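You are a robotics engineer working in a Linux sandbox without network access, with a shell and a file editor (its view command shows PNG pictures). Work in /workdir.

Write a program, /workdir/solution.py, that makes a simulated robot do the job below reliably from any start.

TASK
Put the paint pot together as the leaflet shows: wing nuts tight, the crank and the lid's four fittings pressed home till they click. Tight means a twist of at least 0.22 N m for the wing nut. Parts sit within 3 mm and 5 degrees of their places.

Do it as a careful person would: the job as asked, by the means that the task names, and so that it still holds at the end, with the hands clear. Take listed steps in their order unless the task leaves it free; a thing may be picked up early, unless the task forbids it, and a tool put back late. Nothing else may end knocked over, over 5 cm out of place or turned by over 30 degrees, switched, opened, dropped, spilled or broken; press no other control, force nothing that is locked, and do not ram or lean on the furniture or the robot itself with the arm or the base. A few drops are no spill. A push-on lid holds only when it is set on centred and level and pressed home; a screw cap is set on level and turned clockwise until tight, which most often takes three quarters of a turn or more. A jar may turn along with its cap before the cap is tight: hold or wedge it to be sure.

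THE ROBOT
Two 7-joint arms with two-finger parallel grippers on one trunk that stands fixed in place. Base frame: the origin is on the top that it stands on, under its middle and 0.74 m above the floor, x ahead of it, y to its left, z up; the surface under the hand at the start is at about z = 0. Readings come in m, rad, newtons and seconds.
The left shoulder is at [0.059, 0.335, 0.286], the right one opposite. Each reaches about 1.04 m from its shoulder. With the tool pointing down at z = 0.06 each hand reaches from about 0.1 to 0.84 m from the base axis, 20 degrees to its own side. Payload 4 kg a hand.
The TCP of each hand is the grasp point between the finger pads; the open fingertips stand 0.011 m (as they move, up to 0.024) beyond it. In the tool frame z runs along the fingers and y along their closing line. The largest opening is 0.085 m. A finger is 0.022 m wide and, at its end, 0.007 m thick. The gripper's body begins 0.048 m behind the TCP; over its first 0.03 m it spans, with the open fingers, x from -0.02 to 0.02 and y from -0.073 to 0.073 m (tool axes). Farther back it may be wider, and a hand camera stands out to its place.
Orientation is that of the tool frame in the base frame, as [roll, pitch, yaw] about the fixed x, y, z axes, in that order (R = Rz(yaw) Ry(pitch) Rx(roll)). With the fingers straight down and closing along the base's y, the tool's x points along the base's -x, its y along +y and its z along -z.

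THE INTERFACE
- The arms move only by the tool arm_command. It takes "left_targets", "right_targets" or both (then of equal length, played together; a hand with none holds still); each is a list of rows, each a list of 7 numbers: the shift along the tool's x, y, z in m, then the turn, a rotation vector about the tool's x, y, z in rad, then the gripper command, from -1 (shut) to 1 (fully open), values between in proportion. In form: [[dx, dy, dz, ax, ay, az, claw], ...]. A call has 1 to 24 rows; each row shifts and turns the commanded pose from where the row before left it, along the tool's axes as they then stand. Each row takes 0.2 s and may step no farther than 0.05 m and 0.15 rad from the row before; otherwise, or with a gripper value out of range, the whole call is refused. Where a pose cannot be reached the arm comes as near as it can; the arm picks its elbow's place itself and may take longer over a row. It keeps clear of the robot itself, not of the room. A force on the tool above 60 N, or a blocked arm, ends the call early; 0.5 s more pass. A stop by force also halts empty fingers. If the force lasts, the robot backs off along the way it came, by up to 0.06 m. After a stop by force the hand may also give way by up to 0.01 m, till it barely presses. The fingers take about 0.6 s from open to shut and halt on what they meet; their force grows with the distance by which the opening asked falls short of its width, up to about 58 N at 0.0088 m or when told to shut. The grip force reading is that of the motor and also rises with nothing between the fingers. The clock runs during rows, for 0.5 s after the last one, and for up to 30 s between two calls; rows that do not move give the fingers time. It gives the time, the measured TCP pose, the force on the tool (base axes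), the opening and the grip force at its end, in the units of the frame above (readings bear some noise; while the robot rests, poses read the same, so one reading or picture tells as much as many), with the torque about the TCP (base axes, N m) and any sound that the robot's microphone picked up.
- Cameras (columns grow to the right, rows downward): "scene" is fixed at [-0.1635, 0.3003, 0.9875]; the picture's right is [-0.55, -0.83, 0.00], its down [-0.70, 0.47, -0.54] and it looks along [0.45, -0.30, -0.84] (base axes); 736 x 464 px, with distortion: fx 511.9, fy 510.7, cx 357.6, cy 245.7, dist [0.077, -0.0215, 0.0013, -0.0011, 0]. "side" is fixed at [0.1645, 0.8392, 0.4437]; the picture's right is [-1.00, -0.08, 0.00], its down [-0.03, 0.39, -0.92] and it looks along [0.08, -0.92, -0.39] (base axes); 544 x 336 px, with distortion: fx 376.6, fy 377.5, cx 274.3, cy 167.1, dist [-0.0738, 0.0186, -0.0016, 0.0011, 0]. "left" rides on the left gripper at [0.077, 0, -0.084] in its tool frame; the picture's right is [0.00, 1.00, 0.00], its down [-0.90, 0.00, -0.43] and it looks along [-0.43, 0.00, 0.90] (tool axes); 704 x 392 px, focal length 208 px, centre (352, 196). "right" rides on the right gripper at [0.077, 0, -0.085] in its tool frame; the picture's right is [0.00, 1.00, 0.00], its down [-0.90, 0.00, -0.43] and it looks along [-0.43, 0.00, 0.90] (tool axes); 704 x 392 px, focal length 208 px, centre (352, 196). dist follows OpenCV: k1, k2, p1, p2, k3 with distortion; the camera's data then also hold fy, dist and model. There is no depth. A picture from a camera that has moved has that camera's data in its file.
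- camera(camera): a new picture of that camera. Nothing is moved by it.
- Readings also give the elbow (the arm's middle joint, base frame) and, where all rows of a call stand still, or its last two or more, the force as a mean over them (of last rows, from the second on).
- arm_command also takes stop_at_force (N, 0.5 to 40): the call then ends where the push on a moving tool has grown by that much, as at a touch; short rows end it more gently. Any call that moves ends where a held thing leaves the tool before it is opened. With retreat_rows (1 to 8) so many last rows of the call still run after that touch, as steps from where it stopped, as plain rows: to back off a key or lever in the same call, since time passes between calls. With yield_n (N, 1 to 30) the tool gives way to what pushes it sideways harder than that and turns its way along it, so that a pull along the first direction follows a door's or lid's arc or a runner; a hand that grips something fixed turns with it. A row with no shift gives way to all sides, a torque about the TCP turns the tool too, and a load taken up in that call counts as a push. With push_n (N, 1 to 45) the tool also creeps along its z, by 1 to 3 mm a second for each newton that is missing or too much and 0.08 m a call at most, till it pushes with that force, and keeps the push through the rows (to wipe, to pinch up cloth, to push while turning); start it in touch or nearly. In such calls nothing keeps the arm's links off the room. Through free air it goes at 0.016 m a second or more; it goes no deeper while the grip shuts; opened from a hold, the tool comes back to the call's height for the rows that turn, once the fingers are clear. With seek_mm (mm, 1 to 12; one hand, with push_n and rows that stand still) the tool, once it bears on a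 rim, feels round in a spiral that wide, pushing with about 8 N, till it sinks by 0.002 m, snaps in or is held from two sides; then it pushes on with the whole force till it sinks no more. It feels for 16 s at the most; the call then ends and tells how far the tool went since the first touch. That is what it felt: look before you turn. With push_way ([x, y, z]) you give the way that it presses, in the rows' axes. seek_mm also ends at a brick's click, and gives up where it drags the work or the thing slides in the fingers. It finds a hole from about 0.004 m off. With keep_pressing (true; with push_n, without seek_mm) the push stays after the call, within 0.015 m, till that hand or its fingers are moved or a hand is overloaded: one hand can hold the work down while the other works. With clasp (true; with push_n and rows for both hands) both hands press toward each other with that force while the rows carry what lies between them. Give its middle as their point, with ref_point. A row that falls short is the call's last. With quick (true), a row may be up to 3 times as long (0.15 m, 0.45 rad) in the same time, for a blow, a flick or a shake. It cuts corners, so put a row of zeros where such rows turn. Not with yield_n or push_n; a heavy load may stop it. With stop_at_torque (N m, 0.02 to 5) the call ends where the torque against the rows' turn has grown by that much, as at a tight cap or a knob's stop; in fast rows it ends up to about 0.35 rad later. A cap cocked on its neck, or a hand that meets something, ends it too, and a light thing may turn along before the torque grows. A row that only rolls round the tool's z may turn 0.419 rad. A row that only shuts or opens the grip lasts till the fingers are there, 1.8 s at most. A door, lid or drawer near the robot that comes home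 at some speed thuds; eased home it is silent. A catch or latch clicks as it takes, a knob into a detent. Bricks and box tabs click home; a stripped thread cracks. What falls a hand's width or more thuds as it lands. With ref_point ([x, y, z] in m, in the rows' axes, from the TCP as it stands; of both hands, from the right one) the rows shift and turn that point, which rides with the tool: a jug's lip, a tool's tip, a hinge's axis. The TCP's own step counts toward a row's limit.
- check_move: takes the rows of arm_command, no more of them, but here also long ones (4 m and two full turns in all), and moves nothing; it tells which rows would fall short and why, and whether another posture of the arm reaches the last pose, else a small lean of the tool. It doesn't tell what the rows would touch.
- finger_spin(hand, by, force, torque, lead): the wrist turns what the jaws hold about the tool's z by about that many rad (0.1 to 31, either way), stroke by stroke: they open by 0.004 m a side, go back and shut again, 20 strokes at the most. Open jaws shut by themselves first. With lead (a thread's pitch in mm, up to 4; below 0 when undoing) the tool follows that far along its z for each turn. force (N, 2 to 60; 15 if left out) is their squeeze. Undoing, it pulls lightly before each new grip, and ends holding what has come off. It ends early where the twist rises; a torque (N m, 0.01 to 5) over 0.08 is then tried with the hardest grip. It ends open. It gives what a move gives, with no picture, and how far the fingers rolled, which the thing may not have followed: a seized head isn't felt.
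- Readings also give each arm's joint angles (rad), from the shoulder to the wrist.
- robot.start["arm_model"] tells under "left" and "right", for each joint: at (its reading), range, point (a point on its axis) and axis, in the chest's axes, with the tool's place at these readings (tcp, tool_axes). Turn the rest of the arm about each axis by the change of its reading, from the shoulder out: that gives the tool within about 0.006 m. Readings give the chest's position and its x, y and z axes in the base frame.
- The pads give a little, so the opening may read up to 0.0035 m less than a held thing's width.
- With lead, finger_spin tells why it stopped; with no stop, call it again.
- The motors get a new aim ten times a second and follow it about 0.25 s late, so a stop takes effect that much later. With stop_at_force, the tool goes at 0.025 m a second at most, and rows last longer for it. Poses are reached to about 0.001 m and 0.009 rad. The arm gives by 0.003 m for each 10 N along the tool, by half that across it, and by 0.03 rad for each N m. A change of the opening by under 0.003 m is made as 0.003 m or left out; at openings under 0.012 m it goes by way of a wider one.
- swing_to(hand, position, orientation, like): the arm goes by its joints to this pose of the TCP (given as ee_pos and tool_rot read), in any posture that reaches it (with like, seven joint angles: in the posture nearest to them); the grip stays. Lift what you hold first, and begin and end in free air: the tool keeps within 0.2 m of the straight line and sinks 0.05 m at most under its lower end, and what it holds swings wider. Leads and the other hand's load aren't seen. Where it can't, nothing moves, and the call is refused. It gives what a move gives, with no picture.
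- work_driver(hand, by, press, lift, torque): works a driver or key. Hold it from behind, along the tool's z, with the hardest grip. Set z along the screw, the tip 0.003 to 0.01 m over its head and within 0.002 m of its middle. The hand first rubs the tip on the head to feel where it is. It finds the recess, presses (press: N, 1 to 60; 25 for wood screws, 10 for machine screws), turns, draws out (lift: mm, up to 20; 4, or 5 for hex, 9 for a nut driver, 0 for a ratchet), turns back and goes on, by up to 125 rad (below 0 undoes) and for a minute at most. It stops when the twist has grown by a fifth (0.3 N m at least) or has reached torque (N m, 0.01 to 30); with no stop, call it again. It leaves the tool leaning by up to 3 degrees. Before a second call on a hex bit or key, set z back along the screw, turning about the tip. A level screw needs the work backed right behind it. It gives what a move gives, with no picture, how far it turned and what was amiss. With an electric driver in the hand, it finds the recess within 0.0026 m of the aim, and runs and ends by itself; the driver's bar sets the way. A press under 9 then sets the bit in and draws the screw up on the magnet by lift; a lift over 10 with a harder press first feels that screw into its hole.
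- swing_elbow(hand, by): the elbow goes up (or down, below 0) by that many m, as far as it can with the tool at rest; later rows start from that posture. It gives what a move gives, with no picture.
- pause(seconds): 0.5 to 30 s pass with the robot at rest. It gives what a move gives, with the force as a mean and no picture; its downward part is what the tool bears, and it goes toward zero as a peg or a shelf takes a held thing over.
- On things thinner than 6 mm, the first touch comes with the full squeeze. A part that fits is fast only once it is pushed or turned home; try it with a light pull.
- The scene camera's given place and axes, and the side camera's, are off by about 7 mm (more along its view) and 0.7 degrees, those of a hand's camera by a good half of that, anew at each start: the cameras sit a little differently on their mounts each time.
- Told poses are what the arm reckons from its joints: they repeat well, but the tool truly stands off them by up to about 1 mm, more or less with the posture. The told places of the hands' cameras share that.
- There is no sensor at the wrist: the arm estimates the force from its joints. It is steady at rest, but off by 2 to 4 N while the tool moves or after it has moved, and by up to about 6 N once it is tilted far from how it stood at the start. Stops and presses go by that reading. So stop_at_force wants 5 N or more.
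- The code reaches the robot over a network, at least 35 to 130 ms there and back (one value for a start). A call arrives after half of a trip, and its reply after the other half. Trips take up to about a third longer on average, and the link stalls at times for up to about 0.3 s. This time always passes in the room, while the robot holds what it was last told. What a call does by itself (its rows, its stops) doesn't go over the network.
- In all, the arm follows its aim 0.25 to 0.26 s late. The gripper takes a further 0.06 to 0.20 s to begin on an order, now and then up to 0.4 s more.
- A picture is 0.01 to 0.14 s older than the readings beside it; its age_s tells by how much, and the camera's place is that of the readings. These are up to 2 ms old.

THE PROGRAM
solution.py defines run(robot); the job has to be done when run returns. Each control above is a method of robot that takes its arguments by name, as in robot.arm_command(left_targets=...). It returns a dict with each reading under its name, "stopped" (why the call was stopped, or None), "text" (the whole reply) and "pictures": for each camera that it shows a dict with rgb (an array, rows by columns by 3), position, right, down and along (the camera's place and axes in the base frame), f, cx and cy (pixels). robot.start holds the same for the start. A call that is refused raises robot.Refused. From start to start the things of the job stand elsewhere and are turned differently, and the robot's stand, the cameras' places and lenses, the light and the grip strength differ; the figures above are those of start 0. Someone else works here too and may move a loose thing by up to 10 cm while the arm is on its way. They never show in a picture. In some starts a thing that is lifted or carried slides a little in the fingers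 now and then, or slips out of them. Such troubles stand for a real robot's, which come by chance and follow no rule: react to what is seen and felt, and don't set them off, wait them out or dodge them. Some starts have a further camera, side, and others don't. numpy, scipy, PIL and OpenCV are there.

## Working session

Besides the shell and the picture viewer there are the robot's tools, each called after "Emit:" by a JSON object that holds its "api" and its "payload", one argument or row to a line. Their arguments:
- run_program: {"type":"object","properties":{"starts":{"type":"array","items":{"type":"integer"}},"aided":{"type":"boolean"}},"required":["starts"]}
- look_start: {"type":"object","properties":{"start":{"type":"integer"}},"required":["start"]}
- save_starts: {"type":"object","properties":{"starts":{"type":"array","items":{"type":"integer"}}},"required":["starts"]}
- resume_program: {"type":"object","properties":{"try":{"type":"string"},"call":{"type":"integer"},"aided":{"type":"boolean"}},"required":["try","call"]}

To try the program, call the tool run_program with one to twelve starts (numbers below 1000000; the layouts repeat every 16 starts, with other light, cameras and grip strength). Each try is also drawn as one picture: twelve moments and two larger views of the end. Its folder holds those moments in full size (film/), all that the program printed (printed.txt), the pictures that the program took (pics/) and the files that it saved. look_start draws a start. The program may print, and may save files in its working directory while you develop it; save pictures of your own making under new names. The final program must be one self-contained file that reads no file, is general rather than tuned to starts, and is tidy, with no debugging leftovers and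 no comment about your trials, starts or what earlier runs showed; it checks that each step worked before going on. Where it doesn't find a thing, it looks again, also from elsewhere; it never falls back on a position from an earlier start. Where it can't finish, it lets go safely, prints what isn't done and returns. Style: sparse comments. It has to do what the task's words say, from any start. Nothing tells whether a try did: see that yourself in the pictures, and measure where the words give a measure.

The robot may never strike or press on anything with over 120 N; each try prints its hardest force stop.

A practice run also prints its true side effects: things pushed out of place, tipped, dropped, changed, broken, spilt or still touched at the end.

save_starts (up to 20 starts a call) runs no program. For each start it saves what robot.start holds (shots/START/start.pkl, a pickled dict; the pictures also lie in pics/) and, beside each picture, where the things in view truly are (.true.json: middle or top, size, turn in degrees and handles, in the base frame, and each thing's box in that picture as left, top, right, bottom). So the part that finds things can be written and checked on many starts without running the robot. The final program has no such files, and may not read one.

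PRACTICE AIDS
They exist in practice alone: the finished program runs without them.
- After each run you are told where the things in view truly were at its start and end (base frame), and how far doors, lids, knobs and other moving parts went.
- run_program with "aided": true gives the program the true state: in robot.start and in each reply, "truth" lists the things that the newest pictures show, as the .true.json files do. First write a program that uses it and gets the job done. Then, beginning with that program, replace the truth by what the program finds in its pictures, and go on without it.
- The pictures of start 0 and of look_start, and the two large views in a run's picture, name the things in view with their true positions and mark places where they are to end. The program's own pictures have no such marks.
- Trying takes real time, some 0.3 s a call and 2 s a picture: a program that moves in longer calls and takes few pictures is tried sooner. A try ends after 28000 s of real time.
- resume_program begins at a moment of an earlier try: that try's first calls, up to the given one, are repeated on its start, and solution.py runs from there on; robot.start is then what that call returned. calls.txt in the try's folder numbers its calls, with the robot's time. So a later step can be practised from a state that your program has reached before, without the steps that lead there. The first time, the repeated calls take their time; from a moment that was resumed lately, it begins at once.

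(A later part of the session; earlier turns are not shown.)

```bash
cd /workdir; cat src/c_vision.py
```

```text
# ---------------------------------------------------------------- seeing

TONES = ["red", "blue", "brass", "wood", "black", "hole", "white", "grey", "steel"]
CELL = 0.0025
LAYER = 0.006
PLAIN = 0.53
UNSEEN = [0, 0, 0, -1]
REACHES = 25, 14, 6, 4, 2, 1
FIRM_GRIP = np.array([1.5 * MM, 0.5 * MM, 1.5 * MM, 0.2 * DEG, 0.2 * DEG, 0.2 * DEG])
LOOSE_GRIP = np.array([3 * MM, 0.8 * MM, 3 * MM, 3 * DEG, 7 * DEG, 3 * DEG])


def ramp(value, low, high):
    return np.clip((value - low) / (high - low), 0, 1)


def likeness(rgb, tone, level, tint):
    """How well colours match a tone, from 0 to 1, in a picture of this brightness and blueness."""
    r, g, b = rgb[..., 0], rgb[..., 1], rgb[..., 2]
    scale = np.maximum(np.maximum(r, g), b) + 15
    yellow = (2 * g - r - b) / scale
    if tone == "red":
        return ramp((r - np.maximum(g, b)) / scale, 0.2, 0.55)
    if tone == "blue":
        return ramp((b - np.maximum(r, g)) / scale, 0.12, 0.45)
    if tone == "brass":
        return ramp((r - b) / scale, 0.1, 0.45) * ramp(yellow, 0.06, 0.22)
    if tone == "wood":
        return ramp((r - b) / scale, 0.2, 0.45) * ramp(np.abs(yellow), 0.3, 0.15)
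    if tone == "black":
        return ramp((b - g) / scale - tint, 0.02, 0.11) * ramp(np.log(scale / level), 0.7, 0.2) * ramp(b - g, 55, 35)
    if tone == "hole":
        return ramp(np.log(scale / level), 0.9, 0)
    return ramp(np.log((np.minimum(np.minimum(r, g), b) + 15) / level), -0.3, min(np.log(250 / level), 0.9))


class Picture:
    def __init__(self, arm, shot, spheres):
        self.arm, self.rgb = arm, shot["rgb"]
        self.told = np.eye(4)
        self.told[:3] = np.transpose([shot[key] for key in ("right", "down", "along", "position")])
        self.lens = np.array([[shot["f"], 0, shot["cx"]], [0, shot["f"], shot["cy"]], [0, 0, 1]])
        self.nudge = np.zeros(6)
        sample = self.rgb[:230:4, 100:-100:4].reshape(-1, 3) + 15.0
        self.light = min(np.median(sample.max(1)), 150), np.quantile((sample[:, 2] - sample[:, 1]) / sample.max(1), 0.6)
        centres, radii = spheres
        ahead = apply(inv(self.told), centres)
        keep = (norm(ahead, axis=1) > radii + 0.012) & (ahead[:, 2] > -radii) & (radii > 0)
        self.spheres = centres[keep], radii[keep] + 0.0012

    @property
    def pose(self):
        return self.told @ screw(self.arm.mount + self.nudge)

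    def project(self, points):
        local = apply(inv(self.pose), points)
        return local @ self.lens[:2].T / np.maximum(local[:, 2:], 0.001), local

    def sees(self, points, bodies):
        pixels, local = self.project(points)
        seen = (local[:, 2] > 0.02) & (pixels > 3).all(1) & (pixels < np.array(self.rgb.shape[1::-1]) - 4).all(1)
        eye = self.pose[:3, 3]
        seen[seen] = ~in_line_of_sight(*self.spheres, eye, points[seen]).any(1)
        seen[seen] = ~hidden(bodies, eye, points[seen])
        return seen

    def colours(self, pixels):
        return cv2.remap(self.rgb, pixels.astype(np.float32), None, cv2.INTER_LINEAR).astype(np.float32)


@lru_cache(maxsize=None)
def edges_of(body):
    """Every edge of a body, with the planes of the faces to its left and right."""
    table = []
    for piece in body.pieces + body.marks:
        if piece.tone is None:
            continue
        low, high = piece.corners.reshape(2, -1, 3)
        normals = piece.normals @ piece.frame[:3, :3].T
        *sides, top, bottom = np.c_[normals, -piece.offsets - normals @ piece.frame[:3, 3]]
        crisp = piece.tone == "steel" or piece.reach > 0.025 or (piece.tone == "white" and piece.bore > 0)
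        tone = TONES.index(piece.tone)
        if piece.tone == "brass" and not piece.round:
            sides = [UNSEEN] * len(sides)
        for k in range(len(low)):
            table += [(high[k - 1], high[k], top, sides[k - 1], crisp, tone),
                      (low[k], low[k - 1], bottom, sides[k - 1], crisp, tone),
                      (low[k], high[k], sides[k - 1], sides[k], False, tone)]
        for face, height in ((top, piece.half), (bottom, -piece.half)) if piece.bore else ():
            angles = circle(len(low) if piece.round else 24) * -np.sign(height)
            rim = apply(piece.frame @ rise(height), piece.bore * np.c_[np.cos(angles), np.sin(angles), 0 * angles])
            for a, b in zip(np.roll(rim, 1, 0), rim):
                inward = rim.mean(0) - (a + b) / 2
                table.append((a, b, face, np.r_[inward, -inward @ a] if piece.lowest else UNSEEN, True, tone))
    return [np.array(column) for column in zip(*table)]


def outline(body, picture, others):
    """Points on the edges that show in a picture, their outward normals there, and their tones."""
    starts, ends, left, right, crisp, tones = edges_of(body)
    eye = inv(body.pose) @ picture.pose[:, 3]
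    left, right = left @ eye > 0, right @ eye > 0
    sign = np.where(crisp & left, 1, 1 * left - right)
    starts, ends, tones, sign = (column[sign != 0] for column in (starts, ends, tones, sign))
    (first, near), (last, far) = (picture.project(apply(body.pose, p)) for p in (starts, ends))
    lengths = norm(last - first, axis=1) * (np.minimum(near[:, 2], far[:, 2]) > 0.03) + 1e-9
    total = np.cumsum(lengths)
    places = np.arange(0.7, total[-1], max(1.4, total[-1] / 500))
    k = np.searchsorted(total, places)
    points = ends[k] + (starts - ends)[k] * ((total[k] - places) / lengths[k])[:, None]
    normals = (last - first)[k, ::-1] * [-1, 1] * (sign / lengths)[k, None]
    seen = picture.sees(apply(body.pose, points), [body] + [other for other in others if other is not body])
    return points[seen], normals[seen], tones[k][seen], seen.mean() if len(seen) else 0.0


def match_edges(body, picture, others, reach):
    """Where the picture has the edges of a body, looking about reach mm to either side."""
    points, normals, tones, share = outline(body, picture, others)
    if len(points) < 8:
        return None
    pixels, local = picture.project(apply(body.pose, points))
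    reach = max(2, round(reach * MM * picture.lens[0, 0] / np.median(local[:, 2])))
    steps = np.arange(-reach - 2, reach + 2.1, 0.5)
    colours = picture.colours(pixels[:, None] + normals[:, None] * steps[:, None])
    like = np.zeros(colours.shape[:2])
    for tone in np.unique(tones):
        like[tones == tone] = likeness(colours[tones == tone], TONES[tone], *picture.light)
    inner, outer = colours[:, 2:-6], colours[:, 6:-2]
    contrast = norm(inner - outer, axis=2) / np.sqrt(inner.max(2) + outer.max(2) + 40) / 4
    steps = steps[4:-4]
    drop = np.maximum(like[:, :-8] - like[:, 8:], 0)
    response = contrast * (0.25 + drop)
    rows = np.arange(len(points))
    peak = np.clip((response * np.exp(-0.3 * (steps / reach) ** 2)).argmax(1), 1, len(steps) - 2)
    before, at, after = (response[rows, peak + k] for k in (-1, 0, 1))
    offsets = steps[peak] + 0.5 * np.clip((after - before) / (4 * at - 2 * before - 2 * after + 1e-6), -1, 1)
    strength = np.minimum(at / 0.5, 1) * (at > 0.95 * np.maximum(before, after))
    return SimpleNamespace(body=body, picture=picture, points=points, normals=normals, share=share, tones=tones,
                           found=pixels + normals * offsets[:, None], strength=strength, offsets=offsets, reach=reach,
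                           likeness=like[rows, peak + 1])


def agreement(body, pictures, others):
    """How well the pictures bear out a body's pose, and the most that one of them shows of it."""
    matches = list(filter(None, (match_edges(body, picture, others, 0) for picture in pictures)))
    if not matches:
        return 0.0, 0.0
    strength, offsets, tones, like = (np.concatenate([getattr(m, key) for m in matches])
                                      for key in ("strength", "offsets", "tones", "likeness"))
    score = (np.sqrt(strength) * np.exp(-0.3 * offsets ** 2)).mean()
    for tone in range(TONES.index("black")):
        if (tones == tone).mean() > 0.1:
            score *= 0.5 + 0.5 * ramp(like[tones == tone].mean(), 0, 0.3)
    return score, max(m.share for m in matches)


def slack(place, height=None, tip=None, turn=None):
    """How far a pose may be off: mm, mm, degrees, degrees."""
    height, tip = height or place, tip or 2 * place
    return np.array([place * MM, place * MM, height * MM, tip * DEG, tip * DEG, (turn or tip) * DEG])


def hinged(body, pivot, play):
    """The firmness of a body's pose, given the play that it has in the axes of a pivot."""
    lever = block_diag(pivot[:3, :3].T, pivot[:3, :3].T)
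    lever[:3, 3:] = lever[:3, :3] @ np.cross(np.eye(3), pivot[:3, 3] - body.centre()).T
    return lever.T @ np.diag(play ** -2.0) @ lever


def fit(slacks, pictures, others, reaches=(5, 3, 2, 1, 1), drift=slack(0.5, tip=0.08), anchored=True, mounts=False):
    """Moves bodies till their edges lie on those in the pictures.

    The cameras may drift a little from their told places, but not the last if anchored. With mounts,
    the way that each camera sits on its hand is found as well.
    """
    slacks = dict(slacks)
    slacks.update({picture: drift for picture in pictures[:len(pictures) - anchored]})
    if mounts:
        slacks.update({picture.arm: slack(4, tip=0.5) for picture in pictures})
    slot = {thing: slice(6 * k, 6 * k + 6) for k, thing in enumerate(slacks)}
    firmness = block_diag(*(play if play.ndim > 1 else np.diag(play ** -2.0) for play in slacks.values()))
    moved = np.zeros(len(firmness))
    bodies = [thing for thing in slacks if isinstance(thing, Body)]
    for picture in pictures:
        picture.nudge = np.zeros(6)
    for reach in reaches:
        matches = [match_edges(body, picture, others, reach) for body, picture in product(bodies, pictures)]
        for _ in range(2):
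            system, pull = firmness.copy(), firmness @ moved
            for match in filter(None, matches):
                picture, body = match.picture, match.body
                points = apply(body.pose, match.points)
                pixels, local = picture.project(points)
                misses = ((pixels - match.found) * match.normals).sum(1)
                slope = np.c_[match.normals, -(match.normals * local[:, :2]).sum(1) / local[:, 2]]
                slope *= picture.lens[0, 0] / local[:, 2:]
                world = slope @ picture.pose[:3, :3].T
                rates = np.zeros((len(points), len(moved)))
                rates[:, slot[body]] = np.c_[world, np.cross(points - body.centre(), world)]
                for thing in slot.keys() & {picture, picture.arm}:
                    rates[:, slot[thing]] = -np.c_[slope, np.cross(local, slope)]
                weights = match.strength / (1 + (misses * 3 / match.reach) ** 2) ** 2 * (2 / match.reach) ** 2
                system += rates.T @ (rates * weights[:, None])
                pull += rates.T @ (weights * misses)
            step = -np.linalg.solve(system, pull)
            moved += step
            for thing, where in slot.items():
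                if isinstance(thing, Body):
                    thing.pose = shift(thing.centre()) @ screw(step[where]) @ shift(-thing.centre()) @ thing.pose
                elif isinstance(thing, Picture):
                    thing.nudge = moved[where].copy()
                else:
                    thing.mount = thing.mount + step[where]


@lru_cache(maxsize=None)
def pattern(body, rest):
    """The body from above as it rests: for each tone, points that have it and points just outside."""
    pose = body.rests[rest]
    shown = [piece for piece in body.pieces + body.marks if piece.tone]
    corners = apply(pose, np.vstack([piece.corners for piece in shown]))
    step = 0.0015 if body.reach < 0.1 else 0.003
    xs, ys = (np.arange(corners[:, k].min() - 0.009, corners[:, k].max() + 0.009, step) for k in (X, Y))
    ground = np.stack(np.meshgrid(xs, ys, 0.0), -1).reshape(-1, 3)
    heights, tones = np.zeros(len(ground)), np.full(len(ground), "", object)
    for piece in shown:
        span = apply(pose, piece.corners)
        near = np.flatnonzero((np.abs(ground - span.mean(0)) < np.ptp(span, axis=0))[:, :2].all(1))
        for height in np.arange(span[:, 2].max(), span[:, 2].min() - 0.0001, -0.002):
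            near = near[heights[near] < height + 0.0001]
            inside = near[piece.distance(apply(inv(pose), ground[near] + height * UP)) < 0.0002]
            heights[inside], tones[inside] = height, "grey" if piece.tone in ("white", "steel") else piece.tone
    groups = []
    for tone in sorted(set(tones) - {""}):
        own = np.where(tones == tone, heights, -1).reshape(len(ys), len(xs))
        close, wide = (cv2.dilate(own, cv2.getStructuringElement(cv2.MORPH_ELLIPSE, (size, size))).ravel()
                       for size in (3, 2 * round(0.0075 / step) + 1))
        picks = [np.flatnonzero(tones == tone), np.flatnonzero((close < 0) & (wide >= 0))]
        if len(picks[0]) >= 12:
            picks = [np.random.default_rng(0).permutation(pick)[:40] for pick in picks]
            groups.append((tone, *(ground[pick] + np.outer(z[pick], UP) for pick, z in zip(picks, (heights, wide)))))
    return groups


class Search:
    """Lays pictures onto level planes over an area and slides the patterns of bodies across them."""

    def __init__(self, pictures, low, high, screens, floors=FLOORS):
        self.pictures, self.low, self.floors = pictures, np.array(low), floors
        self.shape = tuple(((np.array(high) - low) / CELL).astype(int))
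        self.tones, self.layer = lru_cache(maxsize=5)(self.tones), lru_cache(maxsize=60)(self.layer)
        self.grounds, self.free = [], []
        for picture in pictures:
            height, width = picture.rgb.shape[:2]
            pixels = np.stack(np.meshgrid(np.arange(1.5, width, 4), np.arange(1.5, height, 4), 1.0), -1)
            rays = pixels.reshape(-1, 3) @ (picture.pose[:3, :3] @ inv(picture.lens)).T
            eye = picture.pose[:3, 3]
            self.grounds.append(eye + rays * ((eye[2] - BOARD_TOP - 0.003) / np.maximum(-rays[:, 2:], 0.05)))
            self.free.append(~in_line_of_sight(*picture.spheres, eye, self.grounds[-1]).any(1) & (rays[:, 2] < -0.1))
        self.leave_out(screens)

    def leave_out(self, bodies):
        """Blanks the pixels that these bodies account for."""
        self.masks = []
        for picture, ground, free in zip(self.pictures, self.grounds, self.free):
            free[free] = ~hidden(bodies, picture.pose[:3, 3], ground[free])
            mask = cv2.resize(255 * free.reshape(len(picture.rgb) // 4, -1).astype(np.uint8), picture.rgb.shape[1::-1])
            self.masks.append(255 * (mask > 215).astype(np.uint8))
        self.layer.cache_clear()

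    def tones(self, tone):
        return [(255 * likeness(p.rgb.astype(np.float32), tone, *p.light)).astype(np.uint8) for p in self.pictures]

    def layer(self, tone, level):
        grid = np.array([[0, CELL, self.low[0]], [CELL, 0, self.low[1]], [0, 0, level * LAYER], [0, 0, 1]])
        images = map(np.minimum, self.tones(tone), self.masks) if tone else self.masks
        total = np.zeros(self.shape, np.float32)
        for picture, image in zip(self.pictures, images):
            if picture.pose[2, 3] > level * LAYER + 0.03:
                total += cv2.warpPerspective(image, picture.lens @ (inv(picture.pose) @ grid)[:3], self.shape[::-1],
                                             flags=cv2.INTER_LINEAR | cv2.WARP_INVERSE_MAP)
        return total / (self.layer(None, level) + 60) if tone else total

    def mean_at(self, tone, points):
        def overlap(offsets):
            return tuple(slice(max(k, 0), max(size + k, 0)) for k, size in zip(offsets, self.shape))

        total = np.zeros(self.shape, np.float32)
        for i, j, level in np.round(points / [CELL, CELL, LAYER]).astype(int).tolist():
            total[overlap((-i, -j))] += self.layer(tone, level)[overlap((i, j))]
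        return total / len(points)

    def guesses(self, body, rest, floor, turns=None):
        """Likely poses of a body in one of its rests, with their scores, the best first."""
        if turns is None:
            upright = body.round and abs(body.rests[rest][2, 2]) > 0.99
            turns = circle(1 if upright else int(np.clip(body.reach * 900, 20, 60)))
        best, best_turn = np.zeros(self.shape, np.float32), np.zeros(self.shape)
        for turn in turns:
            place, score = rise(floor) @ spin(Z, turn), 1.0
            for tone, inside, outside in pattern(body, rest):
                score *= 0.1 + np.maximum(self.mean_at(tone, apply(place, inside))
                                          - self.mean_at(tone, apply(place, outside)), 0)
            best_turn[score > best] = turn
            best = np.maximum(best, score)
        best **= 1 / len(pattern(body, rest))
        peaks = np.argwhere((best == cv2.dilate(best, np.ones((7, 7)))) & (best > 0.18))
        return [(best[i, j], shift([*(self.low + [i * CELL, j * CELL]), floor])
                 @ spin(Z, best_turn[i, j]) @ body.rests[rest])
                for i, j in sorted(peaks.tolist(), key=lambda peak: -best[tuple(peak)])[:15]]


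def candidates(part, search, known, earlier, tries):
    """Fitted poses of a part with their merits, starting from earlier poses and from new guesses."""
    found, reaches = [], REACHES if part.kind == "liner" else REACHES[2:]
    for rest in [None, *range(len(part.rests))]:
        guesses = [(0.3, pose) for pose in earlier if rest is None]
        for floor in () if rest is None else search.floors:
            guesses += [(score, pose) for score, pose in search.guesses(part, rest, floor)
                        if -0.007 < distances(known, apply(pose, part.skin)).min() < 0.011][:tries]
        for score, part.pose in guesses:
            fit({part: slack(150 * part.reach, 2, 0.2 / part.reach, 15)}, search.pictures, known, reaches)
            match, share = agreement(part, search.pictures, known)
            if match > 0.35 and share > 0.25 and -0.005 < distances(known, apply(part.pose, part.skin)).min() < 0.012:
                misled = sum(norm(spot - part.centre()) < 0.025 for spot in part.false_leads)
                on_pot = match > PLAIN and part.centre()[2] > 0.1
                merit = match + 0.3 * score + 0.15 * on_pot - 0.1 * misled
                found.append(SimpleNamespace(merit=merit, match=match, pose=part.pose, kind=part.kind))
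        if part.reach > 0.06 and any(option.match > PLAIN + 0.05 for option in found):
            break
    return found


def identify(parts, searches, known):
    """Gives each of the parts the pose that the pictures bear out best, or None."""
    options = []
    for kind in dict.fromkeys(part.kind for part in parts):
        alike = [part for part in parts if part.kind == kind]
        earlier = [part.pose for part in alike if part.pose is not None]
        for search in searches:
            options += candidates(alike[0], search, known, earlier, 1 + len(alike) + 3 * (kind in ("liner", "crank")))
            earlier = []
    left, settled = list(parts), [body for body in known if getattr(body, "kind", None) == "nut"]
    for option in sorted(options, key=lambda option: -option.merit):
        for part in [part for part in left if part.kind == option.kind][:1]:
            if distances(settled, apply(option.pose, part.skin)).min() > -0.002 and all(
                    norm(other.centre() - part.centre(option.pose)) > 0.01 for other in settled):
                part.pose = option.pose
                part.option = option  #DEBUG
                settled.append(part)
                left.remove(part)
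    for part in left:
        part.pose = None
    return options  #DEBUG


def polish(part, pictures, others, random):
    """Refits a part from poses round its own and keeps the best; returns how well that agrees."""
    small = part.reach < 0.06
    best, score = part.pose, -1.0
    for attempt in range(60 if small else 8):
        if attempt >= (10 if small else 2) and score > PLAIN + 0.15:
            break
        scale = min(attempt, 1) if attempt < 10 else 1 + attempt % 4
        nudge = random.normal(size=6) * slack(2, 2.5, 0.25 / part.reach) * np.repeat([scale ** 0.5, scale], 3)
        part.pose = shift(part.centre(best)) @ screw(nudge) @ shift(-part.centre(best)) @ best
        fit({part: slack(4, tip=0.2 / part.reach)}, pictures, others, (4, 2, 1, 1))
        match, share = agreement(part, pictures, others)
        if attempt == 0 or (match > score + 0.015 and share > 0.3):
            best, score = part.pose, match
    part.pose = best
    if part.kind == "coupler" and end_for_end(part, pictures, others):
        part.pose = best @ rise(2 * part.middle[2]) @ spin(X, np.pi)
    fit({part: slack(2, tip=0.1 / part.reach)}, pictures, others, (2, 1, 1))
    return agreement(part, pictures, others)[0]


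def fit_between_pads(part, pads, pictures, others, random, margin):
    """Refits a held part, which counts as not having turned unless the pictures clearly show that it has."""
    before = part.pose
    fit({part: hinged(part, pads, FIRM_GRIP)}, pictures, others, (3, 2, 1, 1))
    best, score = part.pose, agreement(part, pictures, others)[0] + margin
    for attempt in range(40):
        if attempt > 3 and score > PLAIN + 0.15 - 0.003 * attempt:
            break
        part.pose = pads @ screw(random.normal(size=6) * LOOSE_GRIP * (attempt / 8) ** 0.5) @ inv(pads) @ before
        fit({part: hinged(part, pads, LOOSE_GRIP)}, pictures, others, REACHES[-4 - (part.reach > 0.06):])
        fit({part: hinged(part, pads, LOOSE_GRIP)}, pictures, others, (1, 1))
        slide = unscrew(inv(pads) @ part.pose @ inv(before) @ pads)
        axis = pads[:3, :3].T @ before[:3, 2]
        slide[3:] -= axis * (axis @ slide[3:]) * part.round
        match = agreement(part, pictures, others)[0] - 0.1 * norm(slide[3:]) - 15 * norm(slide[:3])
        if match > score and (np.abs(slide) < 5 * LOOSE_GRIP).all():
            best, score = part.pose, match
    part.pose = best


def end_for_end(coupler, pictures, others):
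    """Whether the end taken for the coupler's stem is in truth its thicker top."""
    excess, weight = np.zeros(2), np.full(2, 0.1)
    for match in filter(None, (match_edges(coupler, picture, others, 2.5) for picture in pictures)):
        pixel = norm(match.picture.pose[:3, 3] - coupler.centre()) / match.picture.lens[0, 0]
        shares = (np.abs(match.points[:, 2] - [[0.006], [0.036]]) < 0.0045) * match.strength
        excess += shares @ match.offsets * pixel
        weight += shares.sum(1)
    stem, top = excess / weight
    log("ends %.2f" % ((stem - top) / MM))  #DEBUG
    return stem - top > 0.8 * MM


def lay_down(part, pictures, others, floors):
    """Puts a part into the nearest of its rests, if the pictures allow that."""
    free, match = part.pose, agreement(part, pictures, others)[0]
    tip = min((lean(rest) - lean(free) for rest in part.rests), key=abs)
    axis = np.cross(UP, free[:3, 2])
    pose = shift(part.centre()) @ screw(np.r_[0, 0, 0, axis * tip / (norm(axis) + 1e-9)]) @ shift(-part.centre()) @ free
    drop = min(np.array(floors) - apply(pose, part.corners)[:, 2].min(), key=abs)
    if abs(tip) < 0.3 and abs(drop) < 0.004:
        part.pose = rise(drop) @ pose
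        fit({part: slack(2, 0.1, 0.1, 5)}, pictures, others, (3, 2, 1, 1), drift=slack(0.7, tip=0.1), anchored=False)
        if agreement(part, pictures, others)[0] < 0.88 * match:
            part.pose = free
            fit({part: slack(1, tip=0.05 / part.reach)}, pictures, others, (1, 1))


def bearing(picture, pose, lines, merit):
    """The turn about a pose's z at which the colours along one of some lines of points have the most merit."""
    turns = circle(360)
    pixels = picture.project(apply(pose @ spin(Z, turns), lines.reshape(-1, 3)).reshape(-1, 3))[0]
    colours = picture.colours(pixels.reshape(360, -1, 2)).reshape(360, *lines.shape)
    scores = gaussian_filter1d(merit(colours).max(1), 2, mode="wrap")
    log("bearing %.0f peak %.2f median %.2f" % (np.degrees(turns[scores.argmax()]), scores.max(), np.median(scores)))  #DEBUG
    return wrap(turns[scores.argmax()])


def turn_of_wings(nut, picture):
    def warmth(rgb):
        return ramp((rgb[..., :2].min(-1) - rgb[..., 2]) / (rgb.max(-1) + 15), 0.1, 0.3).mean(-1)

    wings = np.array([list(product((-17, -15, -13, 13, 15, 17), (-1.5, 0, 1.5), (10, 14, 18)))]) * MM
    return wrap(2 * bearing(picture, nut.pose, wings, warmth)) / 2


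def turn_of_needle(gauge, picture):
    lines = np.array([[(x, y, 40) for x in range(2, 15)] for y in np.arange(-1.5, 1.6, 0.3)]) * MM
    return bearing(picture, gauge.pose, lines, lambda rgb: -np.quantile(rgb.mean(-1), 0.7, axis=-1))


def best_turn(body, pose, turns, pictures, others):
    """The pose, turned about its own z, that suits the pictures best."""
    scores = []
    for body.pose in pose @ spin(Z, turns):
        scores.append(agreement(body, pictures, others)[0])
    log("turn", body.name, "%.0f" % np.degrees(turns[np.argmax(scores)]), "max %.2f median %.2f" % (max(scores), np.median(scores)))  #DEBUG
    return pose @ spin(Z, turns[np.argmax(scores)])
```

```bash
cd /workdir; cat lg.sh; SKIP='glance|posture|travel' ./lg.sh 034_start50 400 730 170 | head -150
```

```text
#!/bin/bash
# lg.sh RUN FROM TO [width]: log lines between two call numbers, without routine ones
awk -v a=$2 -v b=$3 '$1+0>=a && $1+0<=b' runs/$1/log.txt | grep -v -E "${SKIP:- base | glance | sorted |explored}" | sed -E 's/ +/ /g; s/; the commanded pose is now the measured one//; s/np.float64//g' | cut -c1-${4:-170}
 406 802 171 sorted washer 3 None False 
 406 802 173 confirm washer 3 [0.08 0.295 0.002] 0.45 [[0.45, 0.37], [0.0, 0.0]] err [-213.6 338.5 -124. ] tilt 26/0
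 406 802 173 sorted washer 3 None False 
 416 824 176 sorted washer 3 [0.267 0.227 0.014] 0.45 err [-147.2 210.3 -111.7] tilt 11/0
 424 843 180 sorted washer 3 None False 
 424 843 182 confirm washer 3 [0.263 0.229 0.01 ] 0.37 [[0.39, 0.35], [0.34, 0.34]] err [-150.9 211.6 -116.4] tilt 32/0
 424 843 183 sorted washer 3 None False 
 433 866 185 sorted washer 3 None False 
 451 901 188 sorted washer 3 [ 0.293 -0.044 0.126] 0.65 err [-1.5 -0.3 -0.5] tilt 5/0
 451 901 218 sorted tube [ 0.457 -0.384 0.072] 0.81 err [ 1.6 0.6 -0.1] tilt 2/0
 451 901 218 sorted coupler [0.275 0.08 0.022] 0.68 err [-0. -0. 1.] tilt 88/90
 451 901 218 sorted valve [0.491 0.41 0.02 ] 0.8 err [-0.8 -0.4 -0.1] tilt 83/86
 451 901 218 sorted gauge [0.244 0.416 0.033] 0.81 err [-1.3 0.4 1. ] tilt 5/0
 451 901 218 sorted crank [0.207 0.261 0.019] 0.66 err [-1.3 -1. 0.2] tilt 93/89
 451 901 218 sorted nut 1 [ 0.17 -0.073 0.007] 0.78 err [ 0.2 0.2 -0.8] tilt 90/90
 451 901 218 sorted nut 2 [ 0.234 -0.059 0.019] 0.71 err [ 0.1 0.5 -1.2] tilt 92/90
 451 901 218 sorted nut 3 [0.265 0.255 0.019] 0.68 err [-1.1 -0.5 -0.8] tilt 85/90
 458 941 221 sorted washer 3 [0.37 0.003 0.124] 0.68 err [-44.1 -13.7 -1.9] tilt 10/0
 458 941 221 confirm washer 3 [0.37 0.004 0.122] 0.93 [[0.93, 0.28], [0.0, 0.0]] err [-43.5 -13. -3.8] tilt 11/0
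 458 941 222 sorted washer 3 [0.37 0.003 0.124] 0.68 err [-44.1 -13.7 -1.9] tilt 10/0
 458 941 222 confirm washer 3 [0.37 0.004 0.122] 0.93 [[0.93, 0.28], [0.0, 0.0]] err [-43.5 -13. -3.8] tilt 11/0
 478 981 226 sorted washer 3 [0.414 0.018 0.126] 0.65 err [-0.2 0.5 -0.4] tilt 3/0
 478 981 255 sorted tube [ 0.457 -0.385 0.072] 0.83 err [2.1 0.3 0.5] tilt 3/0
 478 981 255 sorted coupler [0.275 0.08 0.022] 0.67 err [-0.3 0.4 0.7] tilt 92/90
 478 981 255 sorted valve [0.491 0.409 0.02 ] 0.81 err [-0.7 -0.9 -0.4] tilt 80/86
 478 981 255 sorted gauge [0.243 0.415 0.032] 0.79 err [-1.6 -1.3 -0. ] tilt 4/0
 478 981 255 sorted crank [0.207 0.261 0.019] 0.64 err [-0.9 -1.3 0.1] tilt 93/89
 478 981 255 sorted nut 1 [ 0.17 -0.072 0.007] 0.88 err [ 0.1 0.6 -1. ] tilt 95/90
 478 981 255 sorted nut 2 [0.266 0.254 0.019] 0.81 err [-0.3 -1.2 -0.8] tilt 92/90
 478 981 255 sorted nut 3 [ 0.234 -0.06 0.02 ] 0.68 err [0.1 0.5 0.4] tilt 90/90
 487 1024 259 sorted washer 3 [0.414 0.018 0.126] 0.65 err [-0.3 1. -0.2] tilt 1/0
 487 1024 262 confirm washer 3 [0.414 0.018 0.125] 0.62 [[0.57, 0.78], [0.69, 0.68]] err [ 0. 0.8 -0.9] tilt 8/0
 487 1024 262 base lid [ 0.369 -0.045 0.135] 0.79 err [-0.9 -0. -0.6] tilt 0/0
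 487 1024 262 holds washer 3 aside 125.6 high -0.3 lean 7.6
 487 1024 270 !! washer 3: no grasp reaches the washer 3
 487 1024 270 == CHECK washer 3 1
 494 1046 273 sorted washer 3 [ 0.301 -0.073 0.128] 0.7 err [ 6.6 -28.7 1.9] tilt 29/0
 494 1046 274 confirm washer 3 [ 0.301 -0.073 0.128] 0.71 [[0.0, 0.0], [0.71, 0.87]] err [ 6.6 -28.6 1.9] tilt 29/0
 494 1046 274 sorted washer 3 [ 0.301 -0.073 0.128] 0.7 err [ 6.6 -28.7 1.9] tilt 29/0
 494 1046 274 confirm washer 3 [ 0.301 -0.073 0.128] 0.6 [[0.0, 0.0], [0.6, 0.85]] err [ 7. -29. -1.9] tilt 30/0
 504 1063 277 sorted washer 3 [ 0.169 -0.064 0.015] 0.52 err [-124.5 -19.7 -111.1] tilt 23/0
 514 1086 279 sorted washer 3 None False 
 514 1086 282 confirm washer 3 [ 0.167 -0.065 0.014] 0.45 [[0.62, 0.79], [0.34, 0.89]] err [-126.6 -21. -111.8] tilt 118/0
 514 1086 283 sorted washer 3 [ 0.211 -0.193 0.015] 0.37 err [ -82.9 -148.8 -111.4] tilt 7/0
 514 1086 283 confirm washer 3 [ 0.203 -0.195 0.016] 0.66 [[0.66, 0.76], [0.0, 0.0]] err [ -91.2 -151.4 -110. ] tilt 97/0
 525 1111 286 sorted washer 3 [ 0.171 -0.087 0.002] 0.69 err [-123.2 -42.9 -123.5] tilt 1/0
 534 1129 289 sorted washer 3 None False 
 534 1129 291 confirm washer 3 [ 0.172 -0.082 0.001] 0.5 [[0.75, 0.27], [0.31, 0.39]] err [-121.6 -37.9 -124.8] tilt 135/0
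 534 1129 292 sorted washer 3 [ 0.212 -0.218 0.014] 0.39 err [ -82.2 -174. -112. ] tilt 13/0
 534 1129 293 confirm washer 3 [ 0.214 -0.221 0.008] 0.49 [[0.49, 0.34], [0.0, 0.0]] err [ -79.6 -176.7 -118.2] tilt 42/0
 559 1180 297 sorted washer 3 [0.414 0.018 0.126] 0.7 err [ 0.1 0.7 -0.2] tilt 5/0
 559 1180 320 sorted tube [ 0.457 -0.385 0.072] 0.8 err [2.1 0.2 0. ] tilt 2/0
 559 1180 320 sorted coupler [0.275 0.08 0.022] 0.69 err [-0.3 0.3 0.6] tilt 88/90
 559 1180 320 sorted valve [0.491 0.409 0.019] 0.83 err [-1.1 -0.9 -0.6] tilt 80/86
 559 1180 320 sorted gauge [0.243 0.415 0.031] 0.78 err [-1.6 -0.9 -0.8] tilt 3/0
 559 1180 320 sorted crank [0.207 0.261 0.019] 0.63 err [-1.1 -0.9 -0.4] tilt 95/89
 559 1180 320 sorted nut 1 [ 0.17 -0.072 0.007] 0.85 err [ 0.3 0.6 -0.8] tilt 88/90
 559 1180 320 sorted nut 2 [ 0.234 -0.059 0.019] 0.87 err [ 0.2 0.8 -1. ] tilt 89/90
 559 1180 320 sorted nut 3 [0.265 0.254 0.019] 0.83 err [-1. -1.1 -1.3] tilt 89/90
 569 1222 323 sorted washer 3 [0.414 0.018 0.125] 0.71 err [-0.5 1.1 -0.9] tilt 3/0
 569 1222 324 confirm washer 3 [0.414 0.018 0.125] 0.77 [[0.7, 0.27], [0.85, 0.32]] err [-0.4 1.2 -1.4] tilt 2/0
 569 1222 324 base lid [ 0.369 -0.044 0.135] 0.78 err [-0.7 0.6 -0.8] tilt 0/0
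 569 1222 324 holds washer 3 aside 125.1 high -0.4 lean 1.5
 569 1222 335 !! washer 3: no grasp reaches the washer 3
 569 1222 335 == CHECK washer 3 2
 579 1249 338 sorted washer 3 [0.414 0.018 0.125] 0.64 err [ 0.4 0.7 -1.1] tilt 2/0
 579 1249 341 confirm washer 3 [0.414 0.018 0.125] 0.61 [[0.49, 0.65], [0.79, 0.41]] err [ 0.3 0.6 -1.1] tilt 2/0
 579 1249 341 base lid [ 0.37 -0.045 0.135] 0.74 err [-0.2 0.3 -0.7] tilt 0/0
 579 1249 341 holds washer 3 aside 125.0 high -0.4 lean 2.3
 579 1249 352 !! washer 3: no grasp reaches the washer 3
 579 1249 352 == CHECK washer 3 3
 588 1276 355 sorted washer 3 [0.414 0.018 0.125] 0.71 err [-0.1 0.6 -1. ] tilt 3/0
 588 1276 355 confirm washer 3 [0.414 0.018 0.124] 0.7 [[0.94, 0.22], [0.56, 0.37]] err [-0.3 0.7 -2.2] tilt 6/0
 588 1276 356 sorted washer 3 None False 
 601 1296 359 sorted washer 3 None False 
 614 1317 361 sorted washer 3 [ 0.17 -0.087 0.002] 0.52 err [-124.4 -42.9 -124.1] tilt 23/0
 626 1346 366 sorted washer 3 None False 
 626 1346 369 confirm washer 3 [ 0.174 -0.086 0.001] 0.48 [[0.6, 0.32], [0.41, 0.39]] err [-120.4 -41.7 -125.1] tilt 41/0
 626 1346 370 sorted washer 3 [0.254 0.04 0.016] 0.42 err [ -39.7 83.7 -110.2] tilt 6/0
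 626 1346 372 confirm washer 3 [0.253 0.044 0.01 ] 0.67 [[0.0, 0.0], [0.67, 0.32]] err [ -41.1 88.2 -116.5] tilt 21/0
 648 1404 375 sorted washer 3 [0.079 0.293 0.002] 0.38 err [-214.8 336.8 -124. ] tilt 8/0
 648 1404 402 sorted tube [ 0.456 -0.384 0.072] 0.65 err [1.2 1.2 0.1] tilt 1/0
 648 1404 402 sorted coupler [0.275 0.08 0.022] 0.73 err [0.1 0. 0.7] tilt 88/90
 648 1404 402 sorted valve [0.491 0.41 0.02 ] 0.78 err [-0.8 -0.2 0.4] tilt 86/86
 648 1404 402 sorted gauge [0.244 0.416 0.033] 0.85 err [-0.6 -0.4 0.8] tilt 3/0
 648 1404 402 sorted crank [0.207 0.261 0.02 ] 0.65 err [-0.7 -1.1 1.4] tilt 90/89
 648 1404 402 sorted nut 1 [ 0.171 -0.073 0.008] 0.84 err [ 0.6 0. -0.1] tilt 89/90
 648 1404 402 sorted nut 2 [0.265 0.254 0.02 ] 0.85 err [-0.9 -1.3 -0.3] tilt 90/90
 648 1404 402 sorted nut 3 [ 0.234 -0.059 0.02 ] 0.79 err [ 0.1 0.7 -0.1] tilt 88/90
 656 1450 406 sorted washer 3 [0.077 0.294 0.003] 0.47 err [-216.5 338.3 -123.3] tilt 8/0
 656 1450 408 confirm washer 3 [0.081 0.294 0.001] 0.57 [[0.57, 0.37], [0.0, 0.0]] err [-213.4 337.7 -125.3] tilt 46/0
 656 1450 408 sorted washer 3 None False 
 674 1480 411 sorted washer 3 [0.414 0.017 0.125] 0.61 err [-0.2 0.4 -0.5] tilt 2/0
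 674 1480 440 sorted tube [ 0.457 -0.384 0.071] 0.83 err [ 1.8 0.9 -0.7] tilt 1/0
 674 1480 440 sorted coupler [0.275 0.08 0.021] 0.61 err [-0.2 -0. 0.4] tilt 90/90
 674 1480 440 sorted valve [0.491 0.41 0.019] 0.82 err [-0.8 -0.4 -0.6] tilt 80/86
 674 1480 440 sorted gauge [0.243 0.416 0.032] 0.8 err [-2.2 0. -0. ] tilt 6/0
 674 1480 440 sorted crank [0.206 0.261 0.019] 0.66 err [-1.5 -1.2 0.2] tilt 92/89
 674 1480 440 sorted nut 1 [ 0.17 -0.073 0.008] 0.8 err [ 0.4 0.2 -0.4] tilt 89/90
 674 1480 440 sorted nut 2 [0.265 0.254 0.019] 0.73 err [-1. -0.5 -0.9] tilt 90/90
 674 1480 440 sorted nut 3 [ 0.234 -0.059 0.019] 0.7 err [ 0.3 0.7 -0.8] tilt 91/90
 682 1527 444 sorted washer 3 [0.415 0.017 0.126] 0.57 err [ 0.5 -0.1 -0.2] tilt 2/0
 682 1527 447 confirm washer 3 [0.414 0.017 0.126] 0.58 [[0.44, 0.75], [0.73, 0.7]] err [ 0.5 -0.3 -0.1] tilt 5/0
 682 1527 447 base lid [ 0.37 -0.045 0.136] 0.71 err [ 0.1 -0.1 -0.3] tilt 0/0
 682 1527 447 holds washer 3 aside 124.9 high 0.5 lean 4.9
 682 1527 448 pick washer 3 left cost 2.7 tilts [5. 0.] open 38 touch True
 686 1541 448 hover washer 3 [0.415 0.017 0.126] 0.31 0.8 err [ 0.6 -0.4 -0.1] tilt 5/0
 686 1541 448 !! washer 3: the washer 3 isn't where it was
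 686 1541 448 == CHECK washer 3 4
 693 1554 451 sorted washer 3 [0.413 0.016 0.126] 0.48 err [-1.1 -1.4 -0.1] tilt 5/0
 693 1554 454 confirm washer 3 [0.413 0.015 0.126] 0.53 [[0.18, 0.55], [0.87, 0.44]] err [-1.4 -1.6 -0.4] tilt 11/0
 693 1554 455 sorted washer 3 [0.413 0.016 0.126] 0.48 err [-1.1 -1.4 -0.1] tilt 5/0
 693 1554 458 confirm washer 3 [0.413 0.015 0.126] 0.53 [[0.18, 0.55], [0.87, 0.44]] err [-1.4 -1.6 -0.4] tilt 11/0
 703 1582 460 sorted washer 3 [ 0.315 -0.107 0.126] 0.86 err [ 20.9 -63.4 0. ] tilt 22/0
 710 1592 462 sorted washer 3 None False 
 710 1592 465 confirm washer 3 [ 0.31 -0.1 0.137] 0.54 [[0.63, 0.91], [0.45, 0.91]] err [ 16.4 -55.7 6.8] tilt 71/0
 710 1592 465 base lid [ 0.37 -0.044 0.136] 0.81 err [-0. 0.8 -0.2] tilt 0/0
 710 1592 465 holds washer 3 aside 102.8 high 12.5 lean 71.2
 710 1592 470 pick washer 3 right cost 6.5 tilts [26. 75.] open 38 touch False
 713 1604 470 hover washer 3 [ 0.311 -0.099 0.137] 0.09 0.91 err [ 16.5 -55.4 6.8] tilt 71/0
 713 1604 470 !! washer 3: the washer 3 isn't where it was
 713 1604 470 == CHECK washer 3 5
 719 1611 471 sorted washer 3 [ 0.31 -0.101 0.137] 0.49 err [ 16. -56.5 6.9] tilt 72/0
 719 1611 474 confirm washer 3 [ 0.308 -0.107 0.133] 0.51 [[0.56, 0.91], [0.43, 0.88]] err [ 14.4 -62.7 3.2] tilt 108/0
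 719 1611 474 sorted washer 3 None False 
 729 1632 476 sorted washer 3 [ 0.479 -0.217 0.015] 0.5 err [ 64.6 -233.7 -110.8] tilt 3/0
```

```bash
cd /workdir; tail -60 runs/034_start62/log.txt | cut -c1-200; cat runs/034_start62/printed.txt
```

```text
 967  2152  229 held gauge [ 0.366 -0.095  0.184] 0.85 [[0.53, 0.28], [0.91, 0.7]] slid [-0.5 -0.2  0.7  0.   0.   0. ] err [ 0.8  0.4 -1.4] tilt 0/2
 971  2156  230 base lid [ 0.321 -0.094  0.136] 0.68 err [ 0.4 -0.4 -0.4] tilt 0/0
 971  2156  230 held gauge [ 0.368 -0.093  0.159] 0.82 [[0.58, 0.25], [0.86, 0.7]] slid [-0.5  0.1  0.2 -0.   0.1 -0. ] err [ 0.8  0.6 -0.3] tilt 0/2
 973  2159  230 lowered gauge above 1.6 [ 0.8 -0.8  2.2] True
 979  2163  230 base lid [ 0.321 -0.095  0.136] 0.68 err [ 0.  -0.7 -0.3] tilt 0/0
 979  2163  230 sits gauge [ 0.367 -0.093  0.143] 0.8 err [ 0.2 -0.2 -0.4] tilt 0/0
 979  2163  230 holds gauge aside 1.3 high 0.9 lean 0.4
 979  2163  230 == CHECK point gauge 0
 985  2174  231 base lid [ 0.32  -0.094  0.135] 0.89 err [-0.6 -0.3 -1. ] tilt 0/0
 985  2174  231 bearing 143 peak -171.24 median -254.33
 985  2174  231 wings gauge [ 0.366 -0.093  0.142] 143.0 heading 157 [-63.0] err [-0.6 -0.4 -0.8] tilt 0/0
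 990  2183  231 base lid [ 0.321 -0.094  0.136] 0.82 err [ 0.3 -0.2 -0.4] tilt 0/0
 990  2183  231 bearing 14 peak -253.97 median -254.46
 990  2183  231 wings gauge [ 0.367 -0.094  0.143] 14.0 heading 171 [-63.0] err [ 0.3 -0.5 -0.3] tilt 0/0
 994  2186  231 base lid [ 0.321 -0.094  0.136] 0.83 err [ 0.2 -0.2 -0.4] tilt 0/0
 994  2186  231 bearing 352 peak -243.47 median -254.49
 994  2186  231 wings gauge [ 0.367 -0.094  0.143] -8.0 heading 163 [-63.0] err [ 0.1 -0.7 -0.2] tilt 0/0
1005  2196  231 base lid [ 0.321 -0.094  0.136] 0.81 err [ 0.5  0.  -0.4] tilt 0/0
1005  2196  231 bearing 299 peak -253.88 median -254.63
1005  2196  231 wings gauge [ 0.367 -0.093  0.143] -61.0 heading 75 [-90.0] err [ 0.4  0.8 -0.2] tilt 0/0
1009  2199  231 base lid [ 0.321 -0.094  0.136] 0.81 err [ 0.3  0.1 -0.3] tilt 0/0
1009  2199  231 bearing 107 peak -253.88 median -254.44
1009  2199  231 wings gauge [ 0.367 -0.093  0.143] 107.0 heading -178 [-90.0] err [ 0.2  1.  -0.2] tilt 0/0
1013  2202  232 base lid [ 0.322 -0.094  0.136] 0.81 err [ 0.6 -0.4 -0.3] tilt 0/0
1013  2202  232 bearing 16 peak -253.47 median -254.65
1013  2202  232 wings gauge [ 0.368 -0.093  0.143] 16.0 heading -162 [-90.0] err [ 0.5  0.6 -0.2] tilt 0/0
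1017  2205  232 base lid [ 0.321 -0.094  0.136] 0.83 err [ 0.4 -0.3 -0.3] tilt 0/0
1017  2205  232 bearing 42 peak -253.97 median -254.59
1017  2205  232 wings gauge [ 0.367 -0.094  0.143] 42.0 heading -121 [-90.0] err [ 0.4  0.1 -0.1] tilt 0/0
1017  2205  232 !! the gauge isn't seen well
1017  2205  232 == CHECK point gauge 1
1021  2208  232 base lid [ 0.321 -0.094  0.136] 0.85 err [ 0.3  0.  -0.3] tilt 0/0
1021  2208  232 bearing 253 peak -238.17 median -254.51
1021  2208  232 wings gauge [ 0.367 -0.093  0.143] -107.0 heading 133 [-90.0] err [ 0.3  0.8 -0.2] tilt 0/0
1025  2212  232 base lid [ 0.321 -0.094  0.136] 0.82 err [ 0.3 -0.  -0.4] tilt 0/0
1025  2212  232 bearing 191 peak -253.90 median -254.67
1025  2212  232 wings gauge [ 0.367 -0.093  0.143] -169.0 heading -36 [-90.0] err [ 0.3  0.6 -0.3] tilt 0/0
1030  2220  232 base lid [ 0.321 -0.095  0.135] 0.91 err [-0.4 -0.6 -0.8] tilt 0/0
1030  2220  232 bearing 171 peak -166.37 median -243.87
1030  2220  232 wings gauge [ 0.367 -0.094  0.142] 171.0 heading 135 [-90.0] err [-0.4  0.2 -0.7] tilt 0/0
1035  2228  233 base lid [ 0.322 -0.094  0.136] 0.82 err [ 0.6  0.3 -0.4] tilt 0/0
1035  2228  233 bearing 237 peak -253.85 median -254.62
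1035  2228  233 wings gauge [ 0.368 -0.093  0.143] -123.0 heading 12 [-90.0] err [ 0.6  1.3 -0.2] tilt 0/0
1035  2228  233 !! the gauge isn't seen well
1035  2228  233 == CHECK point gauge 2
1039  2232  233 base lid [ 0.321 -0.094  0.135] 0.84 err [ 0.1  0.  -0.5] tilt 0/0
1039  2232  233 bearing 121 peak -227.45 median -254.44
1039  2232  233 wings gauge [ 0.367 -0.093  0.143] 121.0 heading 133 [-90.0] err [ 0.1  0.6 -0.3] tilt 0/0
1043  2236  233 base lid [ 0.321 -0.094  0.136] 0.83 err [ 0.4  0.1 -0.4] tilt 0/0
1043  2236  233 bearing 333 peak -253.47 median -254.56
1043  2236  233 wings gauge [ 0.367 -0.093  0.143] -27.0 heading 106 [-90.0] err [ 0.4  0.9 -0.2] tilt 0/0
1047  2239  233 base lid [ 0.321 -0.094  0.136] 0.81 err [ 0.4  0.2 -0.5] tilt 0/0
1047  2239  233 bearing 143 peak -253.88 median -254.47
1047  2239  233 wings gauge [ 0.367 -0.093  0.143] 143.0 heading -111 [-90.0] err [ 0.4  1.2 -0.3] tilt 0/0
1051  2242  233 base lid [ 0.321 -0.094  0.136] 0.84 err [ 0.5 -0.1 -0.4] tilt 0/0
1051  2242  233 bearing 278 peak -253.90 median -254.51
1051  2242  233 wings gauge [ 0.367 -0.093  0.143] -82.0 heading 167 [-90.0] err [ 0.4  0.8 -0.2] tilt 0/0
1051  2242  233 !! the gauge isn't seen well
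1051  2242  233 !! Gave up: the gauge isn't seen well. Not done: gauge, crank.
1051  2242  233 == CHECK end
401 nut 2: the fingers missed the nut 2
489 nut 3: the nut 3 has twisted in the fingers
718 coupler: no free way for the left arm
727 coupler: the coupler sat badly in the fingers
824 valve: no free way for the right arm
867 valve: the valve slipped out of the fingers
steps done 14 t 2245.5 cpu 233
```

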